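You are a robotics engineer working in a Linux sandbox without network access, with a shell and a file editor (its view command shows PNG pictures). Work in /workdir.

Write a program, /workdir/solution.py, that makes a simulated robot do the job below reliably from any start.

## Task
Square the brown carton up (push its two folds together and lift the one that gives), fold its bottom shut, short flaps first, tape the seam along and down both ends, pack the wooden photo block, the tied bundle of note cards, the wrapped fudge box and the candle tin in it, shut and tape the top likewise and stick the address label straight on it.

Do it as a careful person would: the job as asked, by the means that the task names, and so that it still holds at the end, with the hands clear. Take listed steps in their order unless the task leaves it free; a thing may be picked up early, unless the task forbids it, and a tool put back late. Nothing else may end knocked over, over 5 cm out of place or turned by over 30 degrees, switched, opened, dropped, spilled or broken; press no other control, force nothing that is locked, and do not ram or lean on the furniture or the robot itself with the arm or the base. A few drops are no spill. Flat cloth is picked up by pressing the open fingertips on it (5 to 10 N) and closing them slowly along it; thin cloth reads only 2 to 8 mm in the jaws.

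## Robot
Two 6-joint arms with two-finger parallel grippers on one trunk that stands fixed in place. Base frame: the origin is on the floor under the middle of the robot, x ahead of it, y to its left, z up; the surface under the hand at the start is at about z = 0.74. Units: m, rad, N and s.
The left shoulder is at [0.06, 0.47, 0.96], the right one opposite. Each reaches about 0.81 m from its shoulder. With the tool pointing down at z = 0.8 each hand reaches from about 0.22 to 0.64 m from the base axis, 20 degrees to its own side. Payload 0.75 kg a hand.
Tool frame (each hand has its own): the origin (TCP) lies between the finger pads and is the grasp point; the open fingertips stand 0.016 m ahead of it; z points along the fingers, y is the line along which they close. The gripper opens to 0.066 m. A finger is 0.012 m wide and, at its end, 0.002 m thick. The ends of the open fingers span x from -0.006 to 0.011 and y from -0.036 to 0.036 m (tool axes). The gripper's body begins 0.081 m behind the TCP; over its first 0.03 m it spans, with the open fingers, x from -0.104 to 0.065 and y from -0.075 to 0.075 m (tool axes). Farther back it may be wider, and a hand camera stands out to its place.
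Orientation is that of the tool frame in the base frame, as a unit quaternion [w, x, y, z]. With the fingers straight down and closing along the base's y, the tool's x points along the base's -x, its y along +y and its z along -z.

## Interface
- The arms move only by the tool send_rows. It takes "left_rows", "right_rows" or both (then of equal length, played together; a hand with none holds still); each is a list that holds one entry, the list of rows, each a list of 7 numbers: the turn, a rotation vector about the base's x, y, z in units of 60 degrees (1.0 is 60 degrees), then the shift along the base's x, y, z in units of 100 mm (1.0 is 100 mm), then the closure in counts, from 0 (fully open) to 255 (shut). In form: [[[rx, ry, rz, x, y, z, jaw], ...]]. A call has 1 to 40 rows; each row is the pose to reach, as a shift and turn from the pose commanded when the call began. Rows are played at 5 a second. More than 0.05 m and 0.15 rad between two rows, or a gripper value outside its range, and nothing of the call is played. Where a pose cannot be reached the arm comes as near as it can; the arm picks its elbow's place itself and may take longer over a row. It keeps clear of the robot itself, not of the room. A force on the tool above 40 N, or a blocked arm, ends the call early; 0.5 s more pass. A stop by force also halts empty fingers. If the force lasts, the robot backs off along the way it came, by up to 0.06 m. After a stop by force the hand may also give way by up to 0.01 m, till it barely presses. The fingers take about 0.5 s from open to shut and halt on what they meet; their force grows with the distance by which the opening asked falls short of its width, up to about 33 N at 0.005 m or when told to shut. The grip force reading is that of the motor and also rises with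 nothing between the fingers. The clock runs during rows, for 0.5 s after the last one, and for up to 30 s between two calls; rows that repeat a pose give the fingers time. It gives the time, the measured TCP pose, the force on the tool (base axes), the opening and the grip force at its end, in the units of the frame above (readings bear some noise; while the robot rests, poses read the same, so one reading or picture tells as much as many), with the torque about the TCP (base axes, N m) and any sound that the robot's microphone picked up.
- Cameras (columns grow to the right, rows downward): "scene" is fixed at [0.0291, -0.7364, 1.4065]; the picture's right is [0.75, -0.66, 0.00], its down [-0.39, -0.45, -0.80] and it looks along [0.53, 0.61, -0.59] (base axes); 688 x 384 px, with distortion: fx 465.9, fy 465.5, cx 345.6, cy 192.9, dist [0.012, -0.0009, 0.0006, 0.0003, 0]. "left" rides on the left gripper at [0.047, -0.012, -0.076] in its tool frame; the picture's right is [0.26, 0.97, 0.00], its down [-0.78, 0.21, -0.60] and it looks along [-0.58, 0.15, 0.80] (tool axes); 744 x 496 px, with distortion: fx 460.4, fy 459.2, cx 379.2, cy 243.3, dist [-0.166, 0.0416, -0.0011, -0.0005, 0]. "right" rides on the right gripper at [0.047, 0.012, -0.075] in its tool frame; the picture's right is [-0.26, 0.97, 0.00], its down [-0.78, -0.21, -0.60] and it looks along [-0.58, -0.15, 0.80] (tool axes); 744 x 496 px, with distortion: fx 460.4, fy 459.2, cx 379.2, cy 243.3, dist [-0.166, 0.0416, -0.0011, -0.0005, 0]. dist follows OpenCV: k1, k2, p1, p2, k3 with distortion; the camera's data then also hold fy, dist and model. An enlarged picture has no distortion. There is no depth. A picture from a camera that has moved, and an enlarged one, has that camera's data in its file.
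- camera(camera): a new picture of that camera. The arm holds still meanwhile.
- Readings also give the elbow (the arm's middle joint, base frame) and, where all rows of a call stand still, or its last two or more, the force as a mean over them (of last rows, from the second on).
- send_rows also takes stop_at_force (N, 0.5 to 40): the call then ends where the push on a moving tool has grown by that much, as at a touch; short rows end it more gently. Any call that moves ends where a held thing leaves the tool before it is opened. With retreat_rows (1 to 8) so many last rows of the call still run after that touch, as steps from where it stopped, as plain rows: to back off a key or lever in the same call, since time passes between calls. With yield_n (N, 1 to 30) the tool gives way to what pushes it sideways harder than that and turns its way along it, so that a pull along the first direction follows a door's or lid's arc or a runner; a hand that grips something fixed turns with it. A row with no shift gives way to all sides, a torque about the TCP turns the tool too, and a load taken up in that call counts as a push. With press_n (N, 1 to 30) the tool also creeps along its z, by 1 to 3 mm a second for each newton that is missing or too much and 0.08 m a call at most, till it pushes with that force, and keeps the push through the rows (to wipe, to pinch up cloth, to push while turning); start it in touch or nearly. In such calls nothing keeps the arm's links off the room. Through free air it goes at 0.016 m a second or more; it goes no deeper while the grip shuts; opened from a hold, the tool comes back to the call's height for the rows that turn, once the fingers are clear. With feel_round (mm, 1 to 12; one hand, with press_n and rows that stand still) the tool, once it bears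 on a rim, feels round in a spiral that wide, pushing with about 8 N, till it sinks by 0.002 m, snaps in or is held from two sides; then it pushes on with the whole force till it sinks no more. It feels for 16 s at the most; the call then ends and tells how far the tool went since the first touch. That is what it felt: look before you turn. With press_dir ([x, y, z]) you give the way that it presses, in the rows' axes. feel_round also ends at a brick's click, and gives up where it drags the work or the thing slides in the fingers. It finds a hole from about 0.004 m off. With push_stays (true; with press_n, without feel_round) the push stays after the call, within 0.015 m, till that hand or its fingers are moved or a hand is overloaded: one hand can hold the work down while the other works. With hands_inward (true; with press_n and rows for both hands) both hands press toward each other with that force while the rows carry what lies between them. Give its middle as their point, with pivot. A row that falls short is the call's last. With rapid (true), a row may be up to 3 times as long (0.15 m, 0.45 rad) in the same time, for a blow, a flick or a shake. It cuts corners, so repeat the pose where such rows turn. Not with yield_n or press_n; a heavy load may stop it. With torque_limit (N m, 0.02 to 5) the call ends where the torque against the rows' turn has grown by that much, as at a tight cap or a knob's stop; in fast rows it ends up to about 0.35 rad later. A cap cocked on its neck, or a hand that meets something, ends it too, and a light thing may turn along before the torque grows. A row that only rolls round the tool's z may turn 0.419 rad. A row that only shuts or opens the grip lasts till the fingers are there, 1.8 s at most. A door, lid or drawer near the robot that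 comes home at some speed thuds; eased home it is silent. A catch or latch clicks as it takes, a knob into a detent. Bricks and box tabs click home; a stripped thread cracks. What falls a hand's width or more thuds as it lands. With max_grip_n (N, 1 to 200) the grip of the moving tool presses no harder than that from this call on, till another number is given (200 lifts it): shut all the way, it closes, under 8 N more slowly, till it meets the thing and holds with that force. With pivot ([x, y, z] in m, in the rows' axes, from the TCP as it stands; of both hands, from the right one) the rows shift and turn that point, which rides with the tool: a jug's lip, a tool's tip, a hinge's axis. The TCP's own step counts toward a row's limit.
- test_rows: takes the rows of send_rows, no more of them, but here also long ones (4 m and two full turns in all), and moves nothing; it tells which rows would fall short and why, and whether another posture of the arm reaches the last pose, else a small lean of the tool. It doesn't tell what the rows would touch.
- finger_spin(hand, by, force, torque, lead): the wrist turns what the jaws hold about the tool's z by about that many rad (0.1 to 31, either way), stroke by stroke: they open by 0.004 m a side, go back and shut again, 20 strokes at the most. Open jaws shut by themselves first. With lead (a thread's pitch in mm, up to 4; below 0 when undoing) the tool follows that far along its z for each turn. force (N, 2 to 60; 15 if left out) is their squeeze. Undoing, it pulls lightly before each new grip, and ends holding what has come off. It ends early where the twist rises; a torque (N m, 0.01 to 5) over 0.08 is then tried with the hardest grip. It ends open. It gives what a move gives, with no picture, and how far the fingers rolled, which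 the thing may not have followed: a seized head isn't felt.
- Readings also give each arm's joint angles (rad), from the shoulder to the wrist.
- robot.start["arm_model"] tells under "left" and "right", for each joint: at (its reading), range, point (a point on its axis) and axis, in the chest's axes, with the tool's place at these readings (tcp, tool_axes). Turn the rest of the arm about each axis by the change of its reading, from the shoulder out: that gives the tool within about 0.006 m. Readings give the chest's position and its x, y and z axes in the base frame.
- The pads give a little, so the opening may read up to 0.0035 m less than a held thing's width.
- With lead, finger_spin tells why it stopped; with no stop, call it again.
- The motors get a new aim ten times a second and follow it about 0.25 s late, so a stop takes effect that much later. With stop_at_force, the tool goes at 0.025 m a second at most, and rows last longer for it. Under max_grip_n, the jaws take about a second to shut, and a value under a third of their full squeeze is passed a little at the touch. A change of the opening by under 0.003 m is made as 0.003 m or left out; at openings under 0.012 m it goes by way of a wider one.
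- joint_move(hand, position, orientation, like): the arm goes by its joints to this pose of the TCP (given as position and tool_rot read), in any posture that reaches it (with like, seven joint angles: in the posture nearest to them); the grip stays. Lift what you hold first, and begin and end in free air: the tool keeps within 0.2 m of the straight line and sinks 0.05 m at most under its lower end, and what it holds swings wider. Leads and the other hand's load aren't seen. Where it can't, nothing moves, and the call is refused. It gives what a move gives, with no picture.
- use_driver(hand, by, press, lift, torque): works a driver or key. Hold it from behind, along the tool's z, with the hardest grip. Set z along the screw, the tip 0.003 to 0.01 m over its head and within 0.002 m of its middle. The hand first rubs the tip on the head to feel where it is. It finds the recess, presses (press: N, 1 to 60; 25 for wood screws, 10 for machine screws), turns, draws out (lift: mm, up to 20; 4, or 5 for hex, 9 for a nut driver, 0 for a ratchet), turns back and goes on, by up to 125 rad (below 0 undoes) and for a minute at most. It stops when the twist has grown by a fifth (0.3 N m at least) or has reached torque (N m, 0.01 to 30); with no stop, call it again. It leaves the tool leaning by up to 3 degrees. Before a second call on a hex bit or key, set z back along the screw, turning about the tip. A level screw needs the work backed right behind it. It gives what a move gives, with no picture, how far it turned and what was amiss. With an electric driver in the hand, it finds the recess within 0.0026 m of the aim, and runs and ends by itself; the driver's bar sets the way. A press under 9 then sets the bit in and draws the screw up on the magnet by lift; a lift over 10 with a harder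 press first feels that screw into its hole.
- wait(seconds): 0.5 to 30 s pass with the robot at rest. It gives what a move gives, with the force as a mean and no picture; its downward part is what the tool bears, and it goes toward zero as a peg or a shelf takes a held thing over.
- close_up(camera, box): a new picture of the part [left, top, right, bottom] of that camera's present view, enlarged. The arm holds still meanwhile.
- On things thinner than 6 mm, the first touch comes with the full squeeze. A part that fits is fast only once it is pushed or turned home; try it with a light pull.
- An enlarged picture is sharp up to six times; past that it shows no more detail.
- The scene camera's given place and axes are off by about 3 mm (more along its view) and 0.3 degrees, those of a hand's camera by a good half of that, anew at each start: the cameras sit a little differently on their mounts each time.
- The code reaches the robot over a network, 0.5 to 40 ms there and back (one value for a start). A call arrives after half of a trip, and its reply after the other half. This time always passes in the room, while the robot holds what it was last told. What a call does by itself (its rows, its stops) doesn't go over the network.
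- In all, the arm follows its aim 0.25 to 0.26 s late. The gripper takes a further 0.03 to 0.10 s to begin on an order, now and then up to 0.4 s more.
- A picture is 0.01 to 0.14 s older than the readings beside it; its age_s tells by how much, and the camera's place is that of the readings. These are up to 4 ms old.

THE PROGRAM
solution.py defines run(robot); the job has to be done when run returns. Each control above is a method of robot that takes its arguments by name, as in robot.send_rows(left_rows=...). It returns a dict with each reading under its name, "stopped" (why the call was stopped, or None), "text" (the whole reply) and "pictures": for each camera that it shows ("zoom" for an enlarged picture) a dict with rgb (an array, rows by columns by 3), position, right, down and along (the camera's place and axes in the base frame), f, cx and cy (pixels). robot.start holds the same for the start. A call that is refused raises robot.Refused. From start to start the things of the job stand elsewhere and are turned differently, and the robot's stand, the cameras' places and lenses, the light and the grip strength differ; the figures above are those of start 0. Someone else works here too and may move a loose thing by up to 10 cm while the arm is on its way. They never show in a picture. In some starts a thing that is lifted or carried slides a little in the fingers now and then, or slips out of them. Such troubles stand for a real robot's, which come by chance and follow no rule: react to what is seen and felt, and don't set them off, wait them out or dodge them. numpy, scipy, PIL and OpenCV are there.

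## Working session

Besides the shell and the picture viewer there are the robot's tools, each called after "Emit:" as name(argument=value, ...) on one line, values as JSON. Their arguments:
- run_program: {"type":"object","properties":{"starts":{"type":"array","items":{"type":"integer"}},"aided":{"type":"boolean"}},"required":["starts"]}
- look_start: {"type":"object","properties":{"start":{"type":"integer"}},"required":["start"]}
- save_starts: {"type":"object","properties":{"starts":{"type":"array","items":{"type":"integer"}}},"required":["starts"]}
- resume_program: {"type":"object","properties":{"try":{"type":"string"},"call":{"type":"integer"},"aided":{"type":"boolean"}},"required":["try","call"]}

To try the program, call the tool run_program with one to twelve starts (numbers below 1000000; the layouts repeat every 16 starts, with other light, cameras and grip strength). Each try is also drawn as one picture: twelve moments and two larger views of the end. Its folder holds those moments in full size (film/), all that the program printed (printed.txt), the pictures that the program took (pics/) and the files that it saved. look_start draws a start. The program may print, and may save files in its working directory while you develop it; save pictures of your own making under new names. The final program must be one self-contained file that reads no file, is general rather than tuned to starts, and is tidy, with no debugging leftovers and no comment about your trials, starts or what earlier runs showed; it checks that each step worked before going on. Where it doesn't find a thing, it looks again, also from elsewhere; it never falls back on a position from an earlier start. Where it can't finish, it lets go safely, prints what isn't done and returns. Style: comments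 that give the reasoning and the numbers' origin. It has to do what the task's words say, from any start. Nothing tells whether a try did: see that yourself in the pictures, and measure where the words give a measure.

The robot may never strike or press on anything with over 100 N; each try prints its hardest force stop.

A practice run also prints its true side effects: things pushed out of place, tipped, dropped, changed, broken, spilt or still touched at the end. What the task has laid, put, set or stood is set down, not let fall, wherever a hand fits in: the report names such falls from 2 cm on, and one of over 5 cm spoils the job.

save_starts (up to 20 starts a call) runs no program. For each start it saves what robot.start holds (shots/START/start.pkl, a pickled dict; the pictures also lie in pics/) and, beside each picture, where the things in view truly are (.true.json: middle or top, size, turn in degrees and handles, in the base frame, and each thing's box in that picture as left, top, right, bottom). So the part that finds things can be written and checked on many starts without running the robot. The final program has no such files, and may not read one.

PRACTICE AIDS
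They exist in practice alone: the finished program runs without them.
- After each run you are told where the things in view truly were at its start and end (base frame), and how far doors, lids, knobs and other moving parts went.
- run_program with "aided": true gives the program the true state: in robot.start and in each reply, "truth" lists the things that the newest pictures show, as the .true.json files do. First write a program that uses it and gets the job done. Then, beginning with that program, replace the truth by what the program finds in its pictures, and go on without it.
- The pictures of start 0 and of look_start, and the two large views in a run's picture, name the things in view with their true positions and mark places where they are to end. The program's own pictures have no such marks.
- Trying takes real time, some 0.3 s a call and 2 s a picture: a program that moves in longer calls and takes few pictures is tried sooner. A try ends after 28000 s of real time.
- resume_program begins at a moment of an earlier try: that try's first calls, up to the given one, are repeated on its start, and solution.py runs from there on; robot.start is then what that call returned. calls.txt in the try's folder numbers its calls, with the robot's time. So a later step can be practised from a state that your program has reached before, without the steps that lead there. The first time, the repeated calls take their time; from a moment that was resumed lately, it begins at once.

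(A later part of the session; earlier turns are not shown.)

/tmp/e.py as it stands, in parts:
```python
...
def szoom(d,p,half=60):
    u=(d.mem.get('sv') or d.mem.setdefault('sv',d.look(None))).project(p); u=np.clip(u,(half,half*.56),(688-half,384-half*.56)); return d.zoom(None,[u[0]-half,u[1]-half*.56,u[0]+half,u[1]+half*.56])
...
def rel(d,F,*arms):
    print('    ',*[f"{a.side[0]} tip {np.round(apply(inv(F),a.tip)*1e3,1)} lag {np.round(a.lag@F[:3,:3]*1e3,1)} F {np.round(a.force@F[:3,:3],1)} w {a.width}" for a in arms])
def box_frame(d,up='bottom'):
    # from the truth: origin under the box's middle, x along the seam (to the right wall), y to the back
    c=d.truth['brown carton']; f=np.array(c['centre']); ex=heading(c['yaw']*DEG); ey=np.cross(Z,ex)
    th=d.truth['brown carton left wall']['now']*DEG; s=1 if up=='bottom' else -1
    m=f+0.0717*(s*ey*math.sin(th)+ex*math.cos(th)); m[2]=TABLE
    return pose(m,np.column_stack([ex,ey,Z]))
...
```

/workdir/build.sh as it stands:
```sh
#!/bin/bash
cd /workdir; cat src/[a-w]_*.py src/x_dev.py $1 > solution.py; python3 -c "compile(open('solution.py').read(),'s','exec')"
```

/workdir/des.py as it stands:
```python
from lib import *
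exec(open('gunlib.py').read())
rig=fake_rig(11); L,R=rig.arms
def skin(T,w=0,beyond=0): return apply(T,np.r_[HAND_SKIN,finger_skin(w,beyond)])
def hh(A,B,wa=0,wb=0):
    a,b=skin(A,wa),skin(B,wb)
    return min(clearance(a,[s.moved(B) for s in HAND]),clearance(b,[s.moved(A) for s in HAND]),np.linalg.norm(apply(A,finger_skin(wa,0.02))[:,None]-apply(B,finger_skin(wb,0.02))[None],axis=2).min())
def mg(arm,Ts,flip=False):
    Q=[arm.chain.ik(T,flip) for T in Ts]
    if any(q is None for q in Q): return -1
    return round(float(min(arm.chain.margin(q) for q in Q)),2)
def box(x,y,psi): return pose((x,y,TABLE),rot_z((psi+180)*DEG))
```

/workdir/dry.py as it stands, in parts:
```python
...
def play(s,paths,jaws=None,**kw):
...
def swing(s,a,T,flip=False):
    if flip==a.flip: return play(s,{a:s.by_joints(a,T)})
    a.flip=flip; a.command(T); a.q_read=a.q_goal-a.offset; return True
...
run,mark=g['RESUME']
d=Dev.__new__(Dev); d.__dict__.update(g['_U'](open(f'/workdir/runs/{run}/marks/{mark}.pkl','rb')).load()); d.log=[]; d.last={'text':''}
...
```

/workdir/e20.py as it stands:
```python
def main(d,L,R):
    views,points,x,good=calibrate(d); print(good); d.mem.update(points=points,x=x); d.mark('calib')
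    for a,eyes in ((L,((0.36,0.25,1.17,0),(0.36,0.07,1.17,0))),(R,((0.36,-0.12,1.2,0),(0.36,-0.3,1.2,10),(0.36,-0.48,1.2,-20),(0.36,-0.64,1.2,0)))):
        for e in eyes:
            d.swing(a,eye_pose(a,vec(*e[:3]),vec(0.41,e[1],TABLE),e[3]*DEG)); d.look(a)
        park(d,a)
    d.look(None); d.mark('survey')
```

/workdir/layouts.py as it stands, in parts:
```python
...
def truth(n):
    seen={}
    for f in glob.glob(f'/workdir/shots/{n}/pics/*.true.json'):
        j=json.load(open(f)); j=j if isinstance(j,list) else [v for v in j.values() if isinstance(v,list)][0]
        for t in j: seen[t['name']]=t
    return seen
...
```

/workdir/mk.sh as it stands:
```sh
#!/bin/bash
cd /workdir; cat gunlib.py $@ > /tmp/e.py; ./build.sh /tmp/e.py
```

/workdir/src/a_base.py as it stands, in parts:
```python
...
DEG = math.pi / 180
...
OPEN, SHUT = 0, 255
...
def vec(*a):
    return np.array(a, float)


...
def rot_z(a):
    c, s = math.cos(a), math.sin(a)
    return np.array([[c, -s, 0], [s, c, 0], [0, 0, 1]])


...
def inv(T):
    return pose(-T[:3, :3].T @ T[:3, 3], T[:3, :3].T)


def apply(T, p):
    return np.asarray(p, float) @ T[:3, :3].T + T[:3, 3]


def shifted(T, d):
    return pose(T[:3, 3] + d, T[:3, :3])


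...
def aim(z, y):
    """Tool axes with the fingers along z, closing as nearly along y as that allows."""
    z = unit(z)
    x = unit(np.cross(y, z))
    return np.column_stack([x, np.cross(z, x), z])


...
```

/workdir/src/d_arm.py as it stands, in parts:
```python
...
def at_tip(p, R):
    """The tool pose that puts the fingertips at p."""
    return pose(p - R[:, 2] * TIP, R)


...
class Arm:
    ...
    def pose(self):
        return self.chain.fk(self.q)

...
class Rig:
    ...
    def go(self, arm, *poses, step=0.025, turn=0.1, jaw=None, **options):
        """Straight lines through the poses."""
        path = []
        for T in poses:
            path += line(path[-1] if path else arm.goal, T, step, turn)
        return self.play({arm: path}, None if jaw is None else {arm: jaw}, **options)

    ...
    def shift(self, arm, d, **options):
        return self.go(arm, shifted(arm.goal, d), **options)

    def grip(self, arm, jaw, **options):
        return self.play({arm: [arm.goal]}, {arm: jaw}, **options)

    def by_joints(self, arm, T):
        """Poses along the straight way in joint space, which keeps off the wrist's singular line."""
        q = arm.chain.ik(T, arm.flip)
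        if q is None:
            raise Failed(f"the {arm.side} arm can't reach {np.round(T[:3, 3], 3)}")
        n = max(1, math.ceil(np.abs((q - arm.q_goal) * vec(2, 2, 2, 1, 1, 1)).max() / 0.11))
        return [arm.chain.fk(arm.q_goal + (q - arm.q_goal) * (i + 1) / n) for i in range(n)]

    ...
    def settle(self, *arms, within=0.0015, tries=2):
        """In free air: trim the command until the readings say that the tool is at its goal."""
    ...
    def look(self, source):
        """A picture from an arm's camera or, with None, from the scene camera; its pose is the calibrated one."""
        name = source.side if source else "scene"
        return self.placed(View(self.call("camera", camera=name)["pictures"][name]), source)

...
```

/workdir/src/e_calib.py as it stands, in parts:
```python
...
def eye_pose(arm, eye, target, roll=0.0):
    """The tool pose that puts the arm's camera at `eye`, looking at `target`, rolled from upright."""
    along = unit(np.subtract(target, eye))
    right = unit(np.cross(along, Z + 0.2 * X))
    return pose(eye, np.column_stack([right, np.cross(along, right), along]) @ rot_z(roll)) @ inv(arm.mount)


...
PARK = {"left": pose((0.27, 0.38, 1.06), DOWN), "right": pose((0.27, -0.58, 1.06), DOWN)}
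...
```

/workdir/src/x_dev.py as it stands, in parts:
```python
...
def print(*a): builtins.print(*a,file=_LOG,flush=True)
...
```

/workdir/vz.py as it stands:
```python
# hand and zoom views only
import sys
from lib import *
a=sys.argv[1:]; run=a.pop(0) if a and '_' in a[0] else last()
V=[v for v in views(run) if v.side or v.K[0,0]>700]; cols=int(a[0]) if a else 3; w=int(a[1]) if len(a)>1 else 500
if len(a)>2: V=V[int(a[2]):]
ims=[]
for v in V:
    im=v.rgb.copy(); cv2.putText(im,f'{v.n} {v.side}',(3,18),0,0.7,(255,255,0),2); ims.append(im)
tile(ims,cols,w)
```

View /workdir/v/m.png

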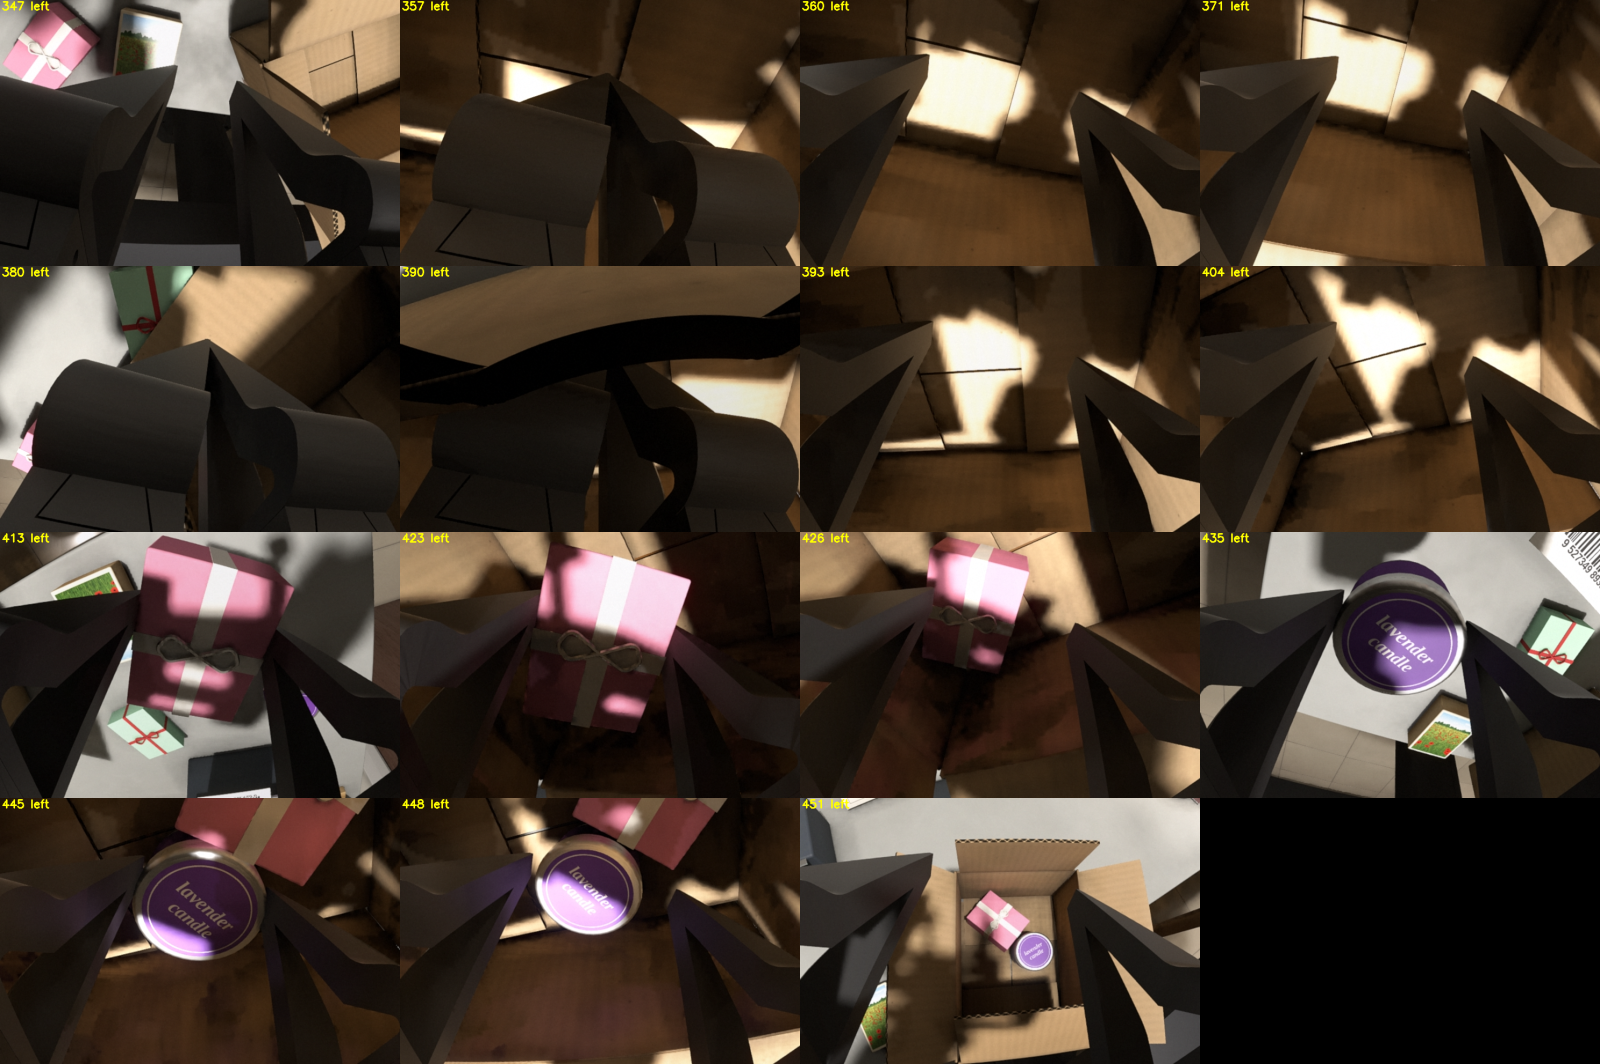

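```bash
cd /workdir && cat > t8.py <<'E'
from des import *
from layouts import truth
B=box(0.375,-0.06,130); P=lambda *p:apply(B,p)
def pinch(F,x,lam,k):
    # F: label frame, x toward its far end
    return F@at_tip(vec(x,0,0),aim(vec(math.cos(lam*DEG),0,-math.sin(lam*DEG)),Z*k))
for n in range(16):
    t=truth(n)['address label']; F=pose(t['centre'],rot_z((t['yaw']+90)*DEG)); out=[]
    for a in (L,R):
      for flip in(False,True):
        for k in(1,-1):
          for lam in (15,):
            Ts=[pinch(F,-0.04,lam,k),pinch(F,-0.08,lam,k)]
            m1=mg(a,Ts,flip); m2=mg(a,[pinch(B@pose((0,0,0.103),rot_z(0 if a is L else math.pi)),-0.04,25,k)],flip)
            if m1>0.05: out.append((a.side[0],int(flip),k,m1,m2))
    print(n,t['centre'],t['yaw'],out)
print(truth(11)['address label'],truth(11)['label feeder'])
E
python3 t8.py
```

```text
0 [0.538, 0.02, 0.815] -74.0 [('r', 0, 1, 0.28, 0.33), ('r', 0, -1, 0.28, 0.33), ('r', 1, 1, 0.28, 0.32), ('r', 1, -1, 0.28, 0.32)]
1 [0.566, 0.227, 0.815] -75.0 [('l', 0, 1, 0.43, 0.37), ('l', 0, -1, 0.43, 0.37), ('l', 1, 1, 0.43, 0.4), ('l', 1, -1, 0.43, 0.4)]
2 [0.643, 0.127, 0.815] -69.0 [('l', 0, 1, 0.06, 0.37), ('l', 0, -1, 0.06, 0.37), ('l', 1, 1, 0.06, 0.4), ('l', 1, -1, 0.06, 0.4)]
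3 [0.578, -0.054, 0.815] -99.0 [('l', 0, 1, 0.06, 0.37), ('l', 0, -1, 0.06, 0.37), ('l', 1, 1, 0.06, 0.4), ('l', 1, -1, 0.06, 0.4), ('r', 0, 1, 0.15, 0.33), ('r', 0, -1, 0.15, 0.33), ('r', 1, 1, 0.15, 0.32), ('r', 1, -1, 0.15, 0.32)]
4 [0.572, 0.096, 0.815] -78.0 [('l', 0, 1, 0.23, 0.37), ('l', 0, -1, 0.23, 0.37), ('l', 1, 1, 0.23, 0.4), ('l', 1, -1, 0.23, 0.4)]
5 [0.57, 0.135, 0.815] -103.0 [('l', 0, 1, 0.47, 0.37), ('l', 0, -1, 0.47, 0.37), ('l', 1, 1, 0.47, 0.4), ('l', 1, -1, 0.47, 0.4)]
6 [0.628, 0.062, 0.815] -85.0 [('l', 0, 1, 0.14, 0.37), ('l', 0, -1, 0.14, 0.37), ('l', 1, 1, 0.14, 0.4), ('l', 1, -1, 0.14, 0.4)]
7 [0.611, 0.119, 0.815] -84.0 [('l', 0, 1, 0.28, 0.37), ('l', 0, -1, 0.28, 0.37), ('l', 1, 1, 0.28, 0.4), ('l', 1, -1, 0.28, 0.4)]
8 [0.604, 0.18, 0.815] -96.0 [('l', 0, 1, 0.45, 0.37), ('l', 0, -1, 0.45, 0.37), ('l', 1, 1, 0.45, 0.4), ('l', 1, -1, 0.45, 0.4)]
9 [0.598, 0.122, 0.815] -73.0 [('l', 0, 1, 0.19, 0.37), ('l', 0, -1, 0.19, 0.37), ('l', 1, 1, 0.19, 0.4), ('l', 1, -1, 0.19, 0.4)]
10 [0.589, 0.02, 0.815] -68.0 [('r', 0, 1, 0.25, 0.33), ('r', 0, -1, 0.25, 0.33), ('r', 1, 1, 0.25, 0.32), ('r', 1, -1, 0.25, 0.32)]
11 [0.602, 0.214, 0.815] -98.0 [('l', 0, 1, 0.49, 0.37), ('l', 0, -1, 0.49, 0.37), ('l', 1, 1, 0.49, 0.4), ('l', 1, -1, 0.49, 0.4)]
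12 [0.592, 0.036, 0.815] -67.0 [('r', 0, 1, 0.22, 0.33), ('r', 0, -1, 0.22, 0.33), ('r', 1, 1, 0.22, 0.32), ('r', 1, -1, 0.22, 0.32)]
13 [0.578, 0.067, 0.815] -92.0 [('l', 0, 1, 0.29, 0.37), ('l', 0, -1, 0.29, 0.37), ('l', 1, 1, 0.29, 0.4), ('l', 1, -1, 0.29, 0.4)]
14 [0.572, 0.182, 0.815] -53.0 [('l', 0, 1, 0.12, 0.37), ('l', 0, -1, 0.12, 0.37), ('l', 1, 1, 0.12, 0.4), ('l', 1, -1, 0.12, 0.4)]
15 [0.593, 0.147, 0.815] -115.0 [('l', 0, 1, 0.14, 0.37), ('l', 0, -1, 0.14, 0.37), ('l', 1, 1, 0.48, 0.4), ('l', 1, -1, 0.48, 0.4)]
{'name': 'address label', 'centre': [0.602, 0.214, 0.815], 'size': [0.076, 0.114, 0.0], 'yaw': -98.0, 'tilt': 0, 'foot_top_z': [0.814, 0.816], 'box': [180, 183, 288, 304]} {'name': 'label feeder', 'centre': [0.628, 0.21, 0.777], 'size': [0.12, 0.118, 0.075], 'yaw': -98.0, 'tilt': 0, 'foot_top_z': [0.74, 0.815], 'box': [157, 172, 309, 325]}
```

```bash
cd /workdir && cat > e31.py <<'E'
RESUME=('057_start11','gundown')
def main(d,L,R):
    B=box_frame(d); t=d.truth['address label']; F=pose(t['centre'],rot_z((t['yaw']+90)*DEG)); fx=F[:3,0]
    def pinch(F,x,lam,z=0): return F@at_tip(vec(x,0,z),aim(vec(math.cos(lam*DEG),0,-math.sin(lam*DEG)),Z))
    def st(tag,p=None):
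        szoom(d,L.tip if p is None else p,50); t=d.now.get('address label'); print(f'[{d.n}]',tag,t and {k:v for k,v in t.items() if k not in('name','box')},'tip',np.round(L.tip,4),'F',L.force,'w',L.width)
    d.swing(L,eye_pose(L,apply(F,(-0.2,0.04,0.2)),F[:3,3],0)); d.look(L)
    d.swing(L,shifted(pinch(F,-0.1,15),Z*0.1)); d.go(L,pinch(F,-0.09,15,0.004),jaw=170); d.settle(L); d.look(L); print(L.q)
    d.go(L,pinch(F,-0.04,15,-0.001),step=0.01); d.settle(L); d.look(L); st('at'); d.grip(L,SHUT); st('shut'); d.look(L)
    d.shift(L,Z*0.01-fx*0.01,step=0.005); st('1'); d.shift(L,Z*0.01-fx*0.04,step=0.008); st('2'); d.shift(L,Z*0.03-fx*0.05,step=0.008); st('3'); d.look(L); d.shift(L,Z*0.12); st('up'); d.mark('label')
    T=B@pose((0,0,0.169))
    d.swing(L,pinch(T,-0.04,25,0.08)); st('over'); d.look(L)
    d.swing(R,eye_pose(R,apply(T,(0.05,-0.25,0.08)),apply(T,(0,0,0.03)),0)); d.look(R); d.mark('over')
E
./mk.sh e31.py && python3 dry.py
```

```text
  line d.swing(L,pinch(T,-0.04,25,0.08)); st('over'); d.look(L) left margin 0.06 q=[-1.06  0.11  2.06  2.44  0.21 -0.95]
dry ok
```

```bash
cd /workdir && sed -i 's/d.swing(L,shifted(pinch(F,-0.1,15),Z\*0.1));/d.swing(L,shifted(pinch(F,-0.1,15),Z*0.1),True);/; s/d.swing(L,pinch(T,-0.04,25,0.08))/d.swing(L,pinch(T,-0.04,15,0.06),True)/' e31.py && ./mk.sh e31.py && python3 dry.py
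```

```text
dry ok
```

Emit:
resume_program(try="057_start11", call=287, aided=true)

```text
start 11: the program ran to its end; ended at 577 s after 25 calls; force stops 0; side effects: parcel label is still touched; picture: runs/061_start11/film.png
truly, at the start (base frame, m): brown carton middle [0.48, -0.063, 0.742], turned -69.0 degrees; wooden photo block middle [0.357, 0.183, 0.752], turned -88.0 degrees; brown carton inside top [0.441, -0.078, 0.813], turned -69.0 degrees; tied bundle of note cards middle [0.498, 0.123, 0.75], turned -100.0 degrees; wrapped fudge box middle [0.344, 0.267, 0.757], turned 54.0 degrees; candle tin middle [0.491, 0.306, 0.757], turned -110.0 degrees; address label middle [0.602, 0.214, 0.815], turned -98.0 degrees; brown carton left bottom flap middle [0.395, -0.064, 0.748], turned to 0.0 degrees (shut 90.0, open 0.0); brown carton front bottom flap middle [0.402, -0.093, 0.742], turned to 0.0 degrees (shut 90.0, open 0.0); brown carton left wall middle [0.469, -0.035, 0.748], turned to 2.0 degrees (shut 90.0, open 0.0); label feeder middle [0.628, 0.21, 0.777], turned -98.0 degrees; brown carton back bottom flap middle [0.452, -0.224, 0.751], turned to 0.0 degrees (shut 90.0, open 0.0); brown carton back wall middle [0.53, -0.194, 0.751], turned to 178.0 degrees (shut 90.0, open 0.0); brown carton left top flap middle [0.544, -0.007, 0.748], turned to 0.0 degrees (shut 90.0, open 0.0); brown carton front top flap middle [0.559, -0.034, 0.742], turned to 0.0 degrees (shut 90.0, open 0.0)
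truly, at the end (base frame, m): brown carton middle [0.313, -0.054, 0.859], turned -52.0 degrees; wooden photo block middle [0.357, 0.183, 0.752], turned -88.0 degrees; brown carton inside top [0.369, -0.01, 0.901], turned -52.0 degrees; tied bundle of note cards middle [0.498, 0.123, 0.75], turned -100.0 degrees; wrapped fudge box middle [0.344, 0.267, 0.757], turned 54.0 degrees; candle tin middle [0.491, 0.306, 0.757], turned -110.0 degrees; address label middle [0.37, -0.006, 0.946], turned -143.0 degrees; brown carton left bottom flap middle [0.329, 0.039, 0.903], turned to 90.0 degrees (shut 90.0, open 0.0); brown carton front bottom flap middle [0.341, -0.032, 0.907], turned to 90.1 degrees (shut 90.0, open 0.0); brown carton back bottom flap middle [0.401, 0.008, 0.907], turned to 90.3 degrees (shut 90.0, open 0.0); brown carton left wall middle [0.308, 0.068, 0.859], turned to 87.7 degrees (shut 90.0, open 0.0); brown carton right bottom flap middle [0.413, -0.063, 0.903], turned to 90.0 degrees (shut 90.0, open 0.0); brown carton back wall middle [0.429, 0.031, 0.859], turned to 92.3 degrees (shut 90.0, open 0.0); brown carton right wall middle [0.434, -0.092, 0.859], turned to 87.7 degrees (shut 90.0, open 0.0); brown carton front top flap middle [0.313, -0.054, 0.775], turned to 1.1 degrees (shut 90.0, open 0.0); brown carton right top flap middle [0.434, -0.092, 0.779], turned to -0.0 degrees (shut 90.0, open 0.0)
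truly, parts that move: brown carton left bottom flap turns from 90 (shut) to 0 (open) degrees: 0 at the start, 0 to 90 on the way, 90 at the end; brown carton front bottom flap turns from 90 (shut) to 0 (open) degrees: 0 at the start, 0 to 90.1 on the way, 90.1 at the end; brown carton left wall turns from 90 (shut) to 0 (open) degrees: 2 at the start, 2 to 87.7 on the way, 87.7 at the end; brown carton back bottom flap turns from 90 (shut) to 0 (open) degrees: 0 at the start, 0 to 90.3 on the way, 90.3 at the end; brown carton back wall turns from 90 (shut) to 0 (open) degrees: 178 at the start, 92.3 to 178 on the way, 92.3 at the end; brown carton left top flap turns from 90 (shut) to 0 (open) degrees: 0 at the start, 0 to 0 on the way, 0 at the end; brown carton front top flap turns from 90 (shut) to 0 (open) degrees: 0 at the start, 0 to 1.1 on the way, 1.1 at the end; brown carton back top flap turns from 90 (shut) to 0 (open) degrees: -0.2 at the start, -0.2 to -0.2 on the way, -0.2 at the end
```

```bash
cd /workdir && cut -c1-300 runs/061_start11/out.txt; python3 vz.py 4 420
```

```text
[-0.7188  0.6641  2.1583 -0.658  -1.0508  1.7699]
[295] at {'centre': [0.602, 0.214, 0.815], 'size': [0.076, 0.114, 0.0], 'yaw': -98.0, 'tilt': 0, 'foot_top_z': [0.814, 0.816]} tip [0.5624 0.2197 0.8132] F [-4.2  1.   2. ] w 0.0216
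[297] shut {'centre': [0.603, 0.214, 0.819], 'size': [0.076, 0.114, 0.0], 'yaw': -98.0, 'tilt': 0, 'foot_top_z': [0.815, 0.824]} tip [0.5642 0.219  0.8185] F [-9.7  3.4  8.3] w 0.0
[300] 1 {'centre': [0.593, 0.218, 0.822], 'size': [0.076, 0.114, 0.0], 'yaw': -99.0, 'tilt': 5, 'foot_top_z': [0.815, 0.829]} tip [0.554  0.2235 0.8231] F [ 5.5 -2.  -3.7] w 0.0
[302] 2 {'centre': [0.551, 0.223, 0.827], 'size': [0.076, 0.114, 0.0], 'yaw': -98.0, 'tilt': 13, 'foot_top_z': [0.815, 0.838]} tip [0.5128 0.2276 0.8326] F [ 2.9 -1.7 -4.9] w 0.0
[304] 3 {'centre': [0.496, 0.23, 0.843], 'size': [0.076, 0.114, 0.0], 'yaw': -99.0, 'tilt': 30, 'foot_top_z': [0.818, 0.869]} tip [0.4624 0.2343 0.863 ] F [ 2.2 -1.9 -4.6] w 0.0
[307] up {'centre': [0.497, 0.229, 0.966], 'size': [0.076, 0.114, 0.0], 'yaw': -98.0, 'tilt': 28, 'foot_top_z': [0.942, 0.99]} tip [0.4632 0.2337 0.9846] F [-0.2  0.8 -3.4] w 0.0
== mark label call 307
[309] over {'centre': [0.37, -0.004, 0.945], 'size': [0.076, 0.114, 0.0], 'yaw': -142.0, 'tilt': 31, 'foot_top_z': [0.919, 0.971]} tip [0.3482 0.0217 0.9662] F [-1.8  3.4  1.2] w 0.0
== mark over call 312
```

View /workdir/v/m.png

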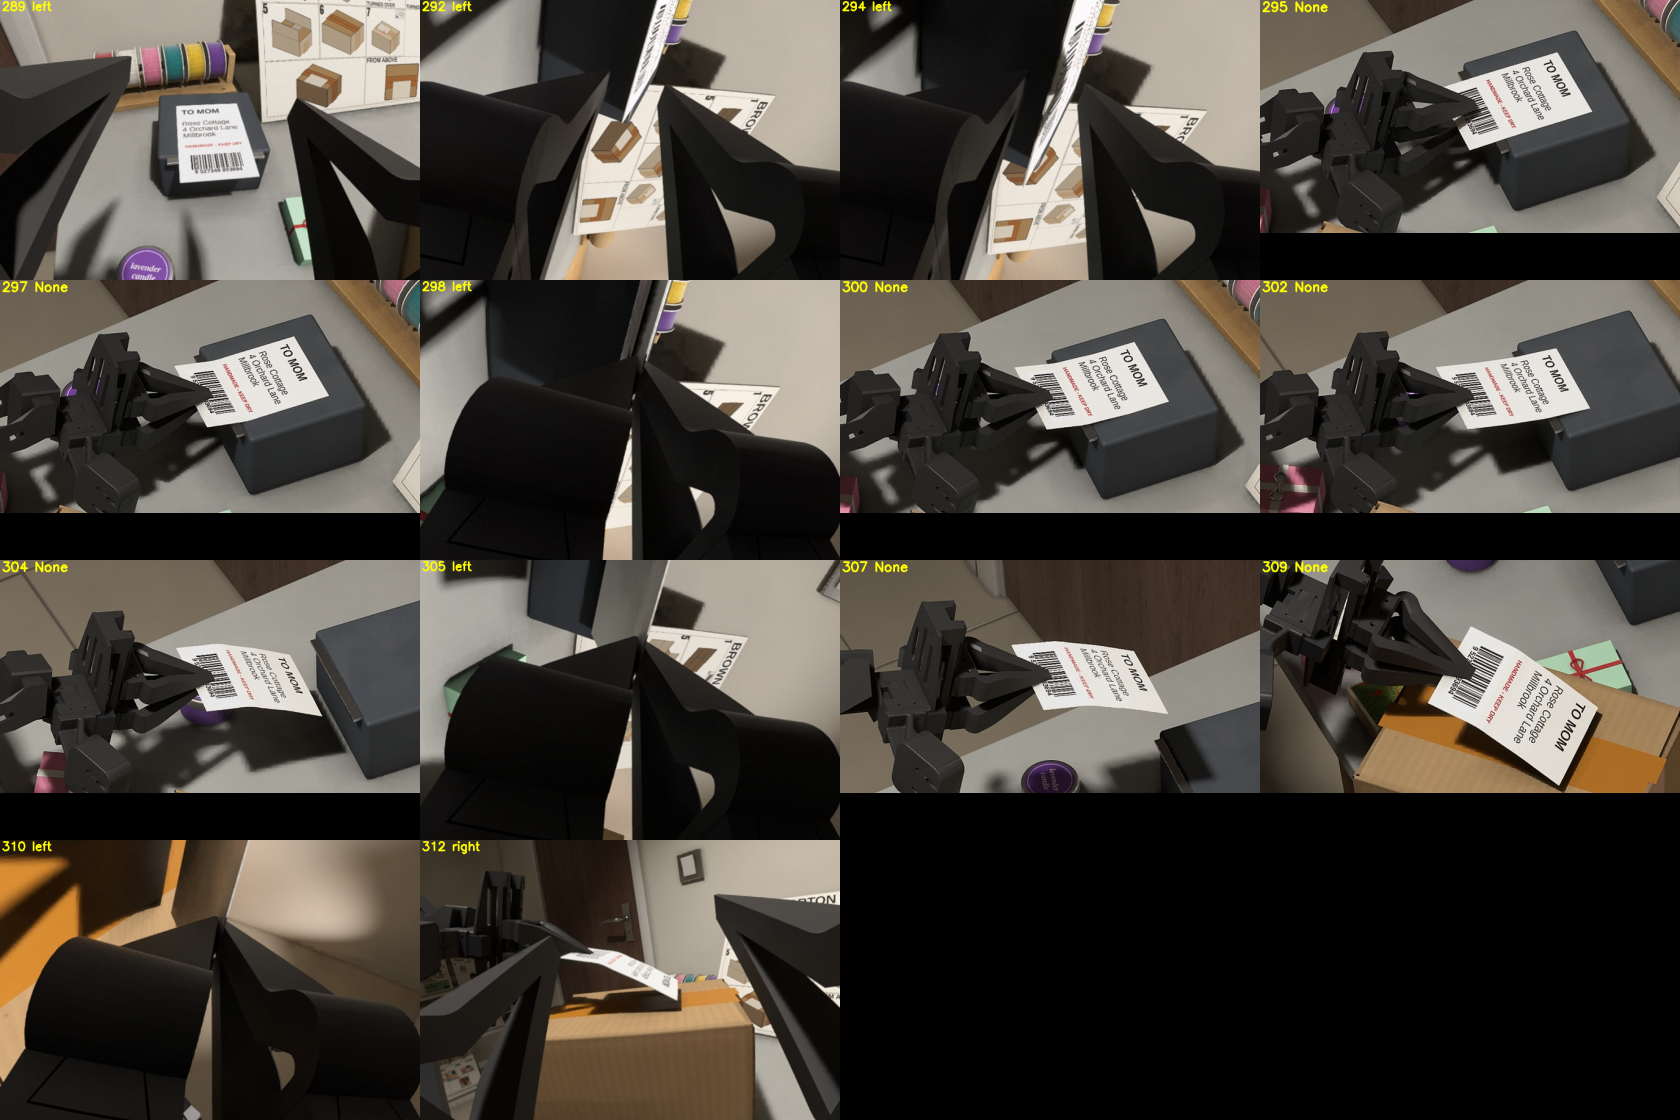

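```bash
cd /workdir && cat > e32.py <<'E'
RESUME=('061_start11','over')
def main(d,L,R):
    B=box_frame(d); T=B@pose((0,0,0.169)); ex=B[:3,0]
    def pinch(F,x,lam,z=0): return F@at_tip(vec(x,0,z),aim(vec(math.cos(lam*DEG),0,-math.sin(lam*DEG)),Z))
    def st(tag,src=None):
        d.look(src) if src else szoom(d,T[:3,3],60); t=d.now.get('address label'); c=d.now.get('brown carton'); print(f'[{d.n}]',tag,t and (np.round(apply(inv(T),t['centre'])*1e3,1),t['yaw'],t['tilt'],np.round((np.array(t['foot_top_z'])-0.909)*1e3)),c and (c['centre'],c['yaw'])); rel(d,T,L,R)
    d.go(L,pinch(T,-0.026,15,0.062)); d.settle(L); st('a',R)
    d.go(L,pinch(T,-0.028,15,0.042),step=0.005); st('b',R)
    d.go(L,pinch(T,-0.036,17,0.024),step=0.005); st('c',R)
    d.go(L,pinch(T,-0.040,20,0.011),step=0.004); st('d',R)
    def pr(x,z,y=0): return T@at_tip(vec(x,y,z),aim(vec(-0.2,0,-1),-Y))
    d.shift(R,Z*0.15); d.play({R:d.by_joints(R,pr(0.04,0.06))},{R:90}); R.push=-Z*6; d.go(R,pr(0.04,0.002),step=0.008); st('pressed'); d.go(R,pr(0.005,0.002),step=0.008); st('rubbed'); d.mark('pressed')
    d.grip(L,225); st('open'); d.shift(L,-ex*0.012,step=0.004); st('out1'); d.shift(L,-ex*0.03,step=0.008); st('out2'); d.shift(L,-ex*0.05+Z*0.08); st('out3')
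    d.swing(L,PARK['left'])
    d.go(R,pr(-0.047,0.002),step=0.008); st('near'); R.push=np.zeros(3); d.shift(R,Z*0.05); st('off')
    d.grip(R,OPEN); d.swing(R,eye_pose(R,apply(T,(0.05,-0.22,0.03)),apply(T,(0,0,0.0)),0)); st('side',R); d.shift(R,Z*0.1); d.swing(R,PARK['right']); st('end')
E
./mk.sh e32.py && python3 dry.py
```

```text
dry ok
```

Emit:
resume_program(try="061_start11", call=312, aided=true)

```text
start 11: the program ran to its end; ended at 620 s after 35 calls; force stops 1, the hardest at 48 N; side effects: none; picture: runs/062_start11/film.png
truly, at the start (base frame, m): brown carton middle [0.48, -0.063, 0.742], turned -69.0 degrees; wooden photo block middle [0.357, 0.183, 0.752], turned -88.0 degrees; brown carton inside top [0.441, -0.078, 0.813], turned -69.0 degrees; tied bundle of note cards middle [0.498, 0.123, 0.75], turned -100.0 degrees; wrapped fudge box middle [0.344, 0.267, 0.757], turned 54.0 degrees; candle tin middle [0.491, 0.306, 0.757], turned -110.0 degrees; address label middle [0.602, 0.214, 0.815], turned -98.0 degrees; brown carton left bottom flap middle [0.395, -0.064, 0.748], turned to 0.0 degrees (shut 90.0, open 0.0); brown carton front bottom flap middle [0.402, -0.093, 0.742], turned to 0.0 degrees (shut 90.0, open 0.0); brown carton left wall middle [0.469, -0.035, 0.748], turned to 2.0 degrees (shut 90.0, open 0.0); label feeder middle [0.628, 0.21, 0.777], turned -98.0 degrees; brown carton back bottom flap middle [0.452, -0.224, 0.751], turned to 0.0 degrees (shut 90.0, open 0.0); brown carton back wall middle [0.53, -0.194, 0.751], turned to 178.0 degrees (shut 90.0, open 0.0); brown carton left top flap middle [0.544, -0.007, 0.748], turned to 0.0 degrees (shut 90.0, open 0.0); brown carton front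 top flap middle [0.559, -0.034, 0.742], turned to 0.0 degrees (shut 90.0, open 0.0)
truly, at the end (base frame, m): brown carton middle [0.294, -0.054, 0.859], turned -51.0 degrees; wooden photo block middle [0.357, 0.184, 0.752], turned -90.0 degrees; brown carton inside top [0.35, -0.009, 0.901], turned -51.0 degrees; tied bundle of note cards middle [0.498, 0.123, 0.75], turned -100.0 degrees; wrapped fudge box middle [0.344, 0.267, 0.757], turned 54.0 degrees; candle tin middle [0.491, 0.306, 0.757], turned -110.0 degrees; address label middle [0.353, -0.01, 0.91], turned -142.0 degrees; red tape gun middle [0.456, -0.557, 0.769], turned 15.0 degrees; brown carton left wall middle [0.287, 0.068, 0.859], turned to 87.7 degrees (shut 90.0, open 0.0); brown carton left bottom flap middle [0.309, 0.04, 0.903], turned to 89.9 degrees (shut 90.0, open 0.0); brown carton back bottom flap middle [0.381, 0.01, 0.907], turned to 90.2 degrees (shut 90.0, open 0.0); brown carton left top flap middle [0.287, 0.068, 0.779], turned to 0.0 degrees (shut 90.0, open 0.0); brown carton back wall middle [0.409, 0.033, 0.859], turned to 92.3 degrees (shut 90.0, open 0.0); brown carton front bottom flap middle [0.322, -0.032, 0.907], turned to 90.1 degrees (shut 90.0, open 0.0)
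truly, parts that move: brown carton left bottom flap turns from 90 (shut) to 0 (open) degrees: 0 at the start, 0 to 90 on the way, 89.9 at the end; brown carton front bottom flap turns from 90 (shut) to 0 (open) degrees: 0 at the start, 0 to 90.1 on the way, 90.1 at the end; brown carton left wall turns from 90 (shut) to 0 (open) degrees: 2 at the start, 2 to 87.8 on the way, 87.7 at the end; brown carton back bottom flap turns from 90 (shut) to 0 (open) degrees: 0 at the start, 0 to 90.3 on the way, 90.2 at the end; brown carton back wall turns from 90 (shut) to 0 (open) degrees: 178 at the start, 92.2 to 178 on the way, 92.3 at the end; brown carton left top flap turns from 90 (shut) to 0 (open) degrees: 0 at the start, 0 to 0 on the way, 0 at the end; brown carton front top flap turns from 90 (shut) to 0 (open) degrees: 0 at the start, -0.1 to 1.1 on the way, 0.9 at the end; brown carton back top flap turns from 90 (shut) to 0 (open) degrees: -0.2 at the start, -0.2 to 0.6 on the way, 0.1 at the end
```

```bash
cd /workdir && cut -c1-220 runs/062_start11/out.txt; python3 vz.py 4 420
```

```text
[316] a (array([ 8.8,  1.7, 40. ]), -142.0, 31, array([14., 66.])) ([0.313, -0.054, 0.859], -52.0)
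     l tip [-25.9   0.5  60.8] lag [ 0.1  0.4 -1.1] F [-0.6  0.5 -3.3] w 0.0 r tip [  30.9 -147.9   74. ] lag [-0.4 -2.  -3.1] F [-0.   1.8  0.2] w 0.0657
[318] b (array([ 9.7, -0.3, 23. ]), -143.0, 27, array([ 0., 46.])) ([0.313, -0.054, 0.859], -52.0)
     l tip [-26.7  -1.6  41.3] lag [ 1.3 -1.6 -0.7] F [ 2.  -0.2  2. ] w 0.0 r tip [  30.9 -148.    73.9] lag [-0.4 -2.1 -3.2] F [ 0.2  1.5 -0.6] w 0.0657
[320] c (array([ 4.1, -1. , 14. ]), -143.0, 16, array([ 0., 29.])) ([0.313, -0.054, 0.859], -52.0)
     l tip [-35.2  -2.   23.5] lag [ 0.8 -1.8 -0.5] F [ 1.4 -0.1  1.9] w 0.0 r tip [  30.8 -148.1   73.8] lag [-0.4 -2.2 -3.3] F [-0.9  1.6 -0.1] w 0.0657
[322] d (array([0.4, 0.7, 8. ]), -143.0, 2, array([ 0., 16.])) ([0.311, -0.054, 0.859], -52.0)
     l tip [-40.2  -0.9   9.5] lag [-0.2 -0.9 -1.5] F [0.3 1.2 1.9] w 0.0 r tip [  30.7 -148.2   73.7] lag [-0.5 -2.3 -3.4] F [0.2 1.9 0.2] w 0.0657
[326] pressed (array([-0.4,  1.3,  7. ]), -143.0, 0, array([ 0., 14.])) ([0.311, -0.053, 0.859], -52.0)
     l tip [-41.4  -0.    7.2] lag [-1.3 -0.1 -3.7] F [-2.2  1.7  2.9] w 0.0 r tip [40.9 -0.6  1.6] lag [ 0.9 -0.6 -0.4] F [-0.3  0.2 11.1] w 0.0424
[328] rubbed (array([-1.2,  1.9,  7. ]), -142.0, 0, array([ 0., 14.])) ([0.312, -0.052, 0.859], -52.0)
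     l tip [-41.4   0.5   7.2] lag [-1.4  0.5 -3.7] F [-3.4  0.6  1.7] w 0.0 r tip [25.8  4.6  1.3] lag [20.6  4.6 -0.7] F [ 5.2 -7.3  6.7] w 0.0427
== mark pressed call 328
[330] open (array([-1.2,  1.9,  6. ]), -142.0, 0, array([ 0., 12.])) ([0.311, -0.052, 0.859], -52.0)
     l tip [-40.7   0.    9.1] lag [-0.7  0.  -1.9] F [-0.   0.6  1.6] w 0.0081 r tip [21.7  4.3  1.3] lag [16.5  4.2 -0.7] F [ 4.7 -8.3  4.9] w 0.0427
[332] out1 (array([-7.5,  0.5,  6. ]), -142.0, 0, array([ 0., 12.])) ([0.307, -0.049, 0.859], -51.0)
     l tip [-52.1  -0.7  10.8] lag [-0.1 -0.7 -0.1] F [ 4.6  0.1 -2.2] w 0.0081 r tip [15.7  3.1  1.5] lag [10.6  3.1 -0.4] F [ 3.4 -7.5  5.8] w 0.0427
[334] out2 (array([-8.9,  0.3,  1. ]), -142.0, 0, array([0., 2.])) ([0.307, -0.049, 0.859], -51.0)
     l tip [-82.5  -0.1  10.2] lag [-0.5 -0.1 -0.8] F [ 3.8 -1.7 -2.2] w 0.0081 r tip [15.6  3.1  1.5] lag [10.5  3.1 -0.5] F [ 4.8 -6.2  5.3] w 0.0427
[336] out3 (array([-8.9,  0.3,  1. ]), -142.0, 0, array([0., 2.])) ([0.307, -0.049, 0.859], -51.0)
     l tip [-132.7   -1.6   91.5] lag [-0.7 -1.6  0.5] F [ 4.7  0.1 -1.5] w 0.0081 r tip [15.5  3.3  1.5] lag [10.3  3.2 -0.4] F [ 3.3 -6.4  6. ] w 0.0427
[339] near (array([-60.9,   0.3,   1. ]), -141.0, 0, array([0., 2.])) ([0.275, -0.008, 0.859], -51.0)
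     l tip [-372.1  161.9  136.5] lag [-0.8  0.2  1.5] F [ 0.9 -1.1 -2.2] w 0.0081 r tip [-37.7   3.3   1.3] lag [ 9.2  3.3 -0.7] F [ 4.5 -8.5  3.6] w 0.0427
[341] off (array([-60.9,   0.3,   1. ]), -141.0, 0, array([0., 2.])) ([0.275, -0.008, 0.859], -51.0)
     l tip [-372.   162.1  136.8] lag [-0.6  0.4  1.8] F [ 1.2  0.4 -2.9] w 0.0081 r tip [-48.6  -0.1  52.1] lag [-1.7 -0.1  0.1] F [ 4.  -9.8 -2.6] w 0.0427
  [343] ! ['stopped in row 14 (right hand): the force on the tool passed its limit at 48 N (the readings are from after the stop); the commanded pose is now the measured one']
[344] side (array([-12.9, -13. ,   1. ]), -142.0, 0, array([0., 2.])) ([0.294, -0.054, 0.859], -51.0)
     l tip [-371.3  162.3  137.5] lag [0. 0. 0.] F [0.2 1.  1.5] w 0.0081 r tip [139.5 -67.9  41.9] lag [0. 0. 0.] F [ 3.1 -6.6  0.7] w 0.0657
[347] end (array([-12.9, -13. ,   1. ]), -142.0, 0, array([0., 2.])) ([0.294, -0.054, 0.859], -51.0)
     l tip [-371.5  162.2  137.4] lag [-0.2 -0.1 -0.1] F [2.  1.1 1.1] w 0.0081 r tip [ 383.4 -427.3  143.8] lag [-2.1  1.9  8.8] F [2.7 1.  1.9] w 0.0657
```

View /workdir/v/m.png

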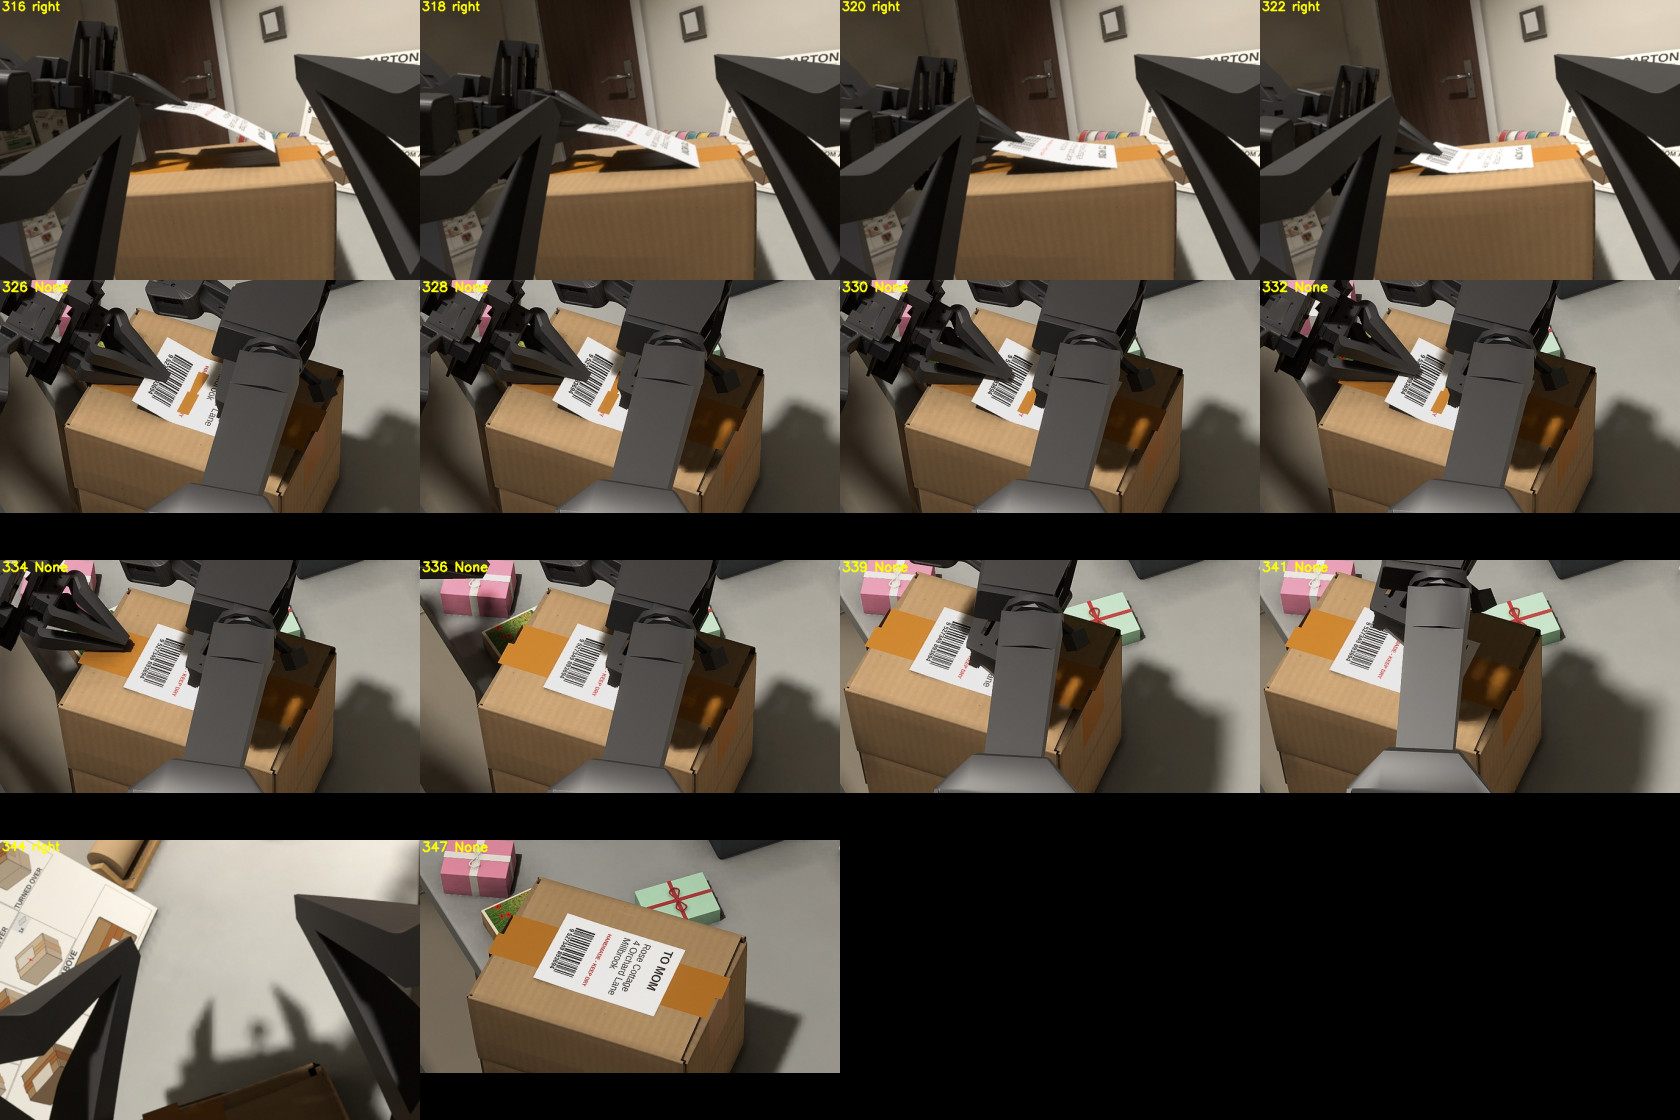

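```bash
cd /workdir && ./mk.sh e20.py && cat build.sh && cat e10.py e11.py | cut -c1-260 | head -60
```

```text
#!/bin/bash
cd /workdir; cat src/[a-w]_*.py src/x_dev.py $1 > solution.py; python3 -c "compile(open('solution.py').read(),'s','exec')"
RESUME=('036_start11','standing')
def main(d,L,R):
    B=box_frame(d); print(B[:3,3])
    d.both(shifted(L.goal,Z*0.16+Y*0.02),shifted(R.goal,Z*0.16-Y*0.02)); d.cstate('up')
    H=at_tip(vec(0.099,0,0.212),aim(-Z+0.1*-X,-X))
    d.play({L:d.by_joints(L,pose((0.3,0.25,1.08),DOWN)),R:d.by_joints(R,shifted(B@H,Z*0.07))},{L:SHUT,R:OPEN}); d.cstate('over')
    d.go(R,B@H); d.grip(R,SHUT); d.cstate('pinched')
    B=pose((0.375,-0.04,TABLE),rot_z(-90*DEG))
    d.go(R,B@H,step=0.012); d.cstate('slid'); d.grip(R,OPEN); d.shift(R,Z*0.06); d.cstate('let go')
    B=box_frame(d); print(B[:3,3]); P=lambda *p:apply(B,p)
    if B[0,3]>0.41: B=pose((0.375,-0.04,TABLE),rot_z(-90*DEG))
    d.mark('placed')
    def short(s,th,r,ax):
        t=th*DEG; p=vec(0.098-r*math.sin(t)+0.006*math.cos(t),0.0,0.163+r*math.cos(t)+0.006*math.sin(t))*vec(s,1,1)
        return at_tip(P(*p),lean(B,s*ax,0,(0,-1,0) if s>0 else (0,1,0)))
    ex=B[:3,0]
    d.play({L:d.by_joints(L,shifted(short(-1,0,0.05,45),-ex*0.04+Z*0.06)),R:d.by_joints(R,shifted(short(1,0,0.05,45),ex*0.04+Z*0.06))},{L:OPEN,R:OPEN})
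    d.both(short(-1,-10,0.05,45),short(1,-10,0.05,45)); d.cstate('pre'); rel(d,B,L,R)
    rr=lambda t:np.interp(t,(0,90,140),(0.05,0.042,0.04)); ax=lambda t:np.interp(t,(0,90,140),(45,45,25))
    def arc(a,b):
        ts=np.linspace(a,b,int(abs(b-a)/8)+2)[1:]
        d.play({L:[short(-1,t,rr(t),ax(t)) for t in ts],R:[short(1,t,rr(t),ax(t)) for t in ts]}); d.cstate(b); rel(d,B,L,R)
    for a,b in ((-10,10),(10,20),(20,30),(30,45),(45,70),(70,90)): arc(a,b)
    d.look(L); d.look(R)
    d.mark('short90')
    arc(90,0)
RESUME=('036_start11','bent')
def main(d,L,R):
    span=lambda th:math.sqrt(0.2**2+0.14**2+2*0.2*0.14*math.cos(th*DEG)); extra=0.0047
    def hold(s):
        th,mx,my,mz,yaw,sl,roll,bl,br=s
        M=rot_z(yaw*DEG)@rot_y(-sl*DEG)@rot(X,-roll*DEG); e1,e2,e3=M.T; h=(span(th)+extra)/2; m=vec(mx,my,mz)
        def tool(z): return np.column_stack([-e2,np.cross(z,-e2),z])
        return at_tip(m-e1*h,tool(e1*math.cos(bl*DEG)-e3*math.sin(bl*DEG))),at_tip(m+e1*h,tool(-e1*math.cos(br*DEG)-e3*math.sin(br*DEG)))@pose((0,0.033,0))
    s0=vec(135,0.42,-0.12,0.74+0.138,-70,0,90,0,0)
    def to(th,n=10):
        nonlocal s0
        s1=s0.copy(); s1[0]=th; PP=[hold(s0+(s1-s0)*(k+1)/n) for k in range(n)]; s0=s1
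        d.play({L:[p[0] for p in PP],R:[p[1] for p in PP]}); d.cstate(th)
    d.call('wait',seconds=25); d.cstate('held')
    to(70,20); d.call('wait',seconds=25); d.cstate('rested')
    for th in (145,155):
        to(th,20); to(70,20)
    d.mark('over')
```

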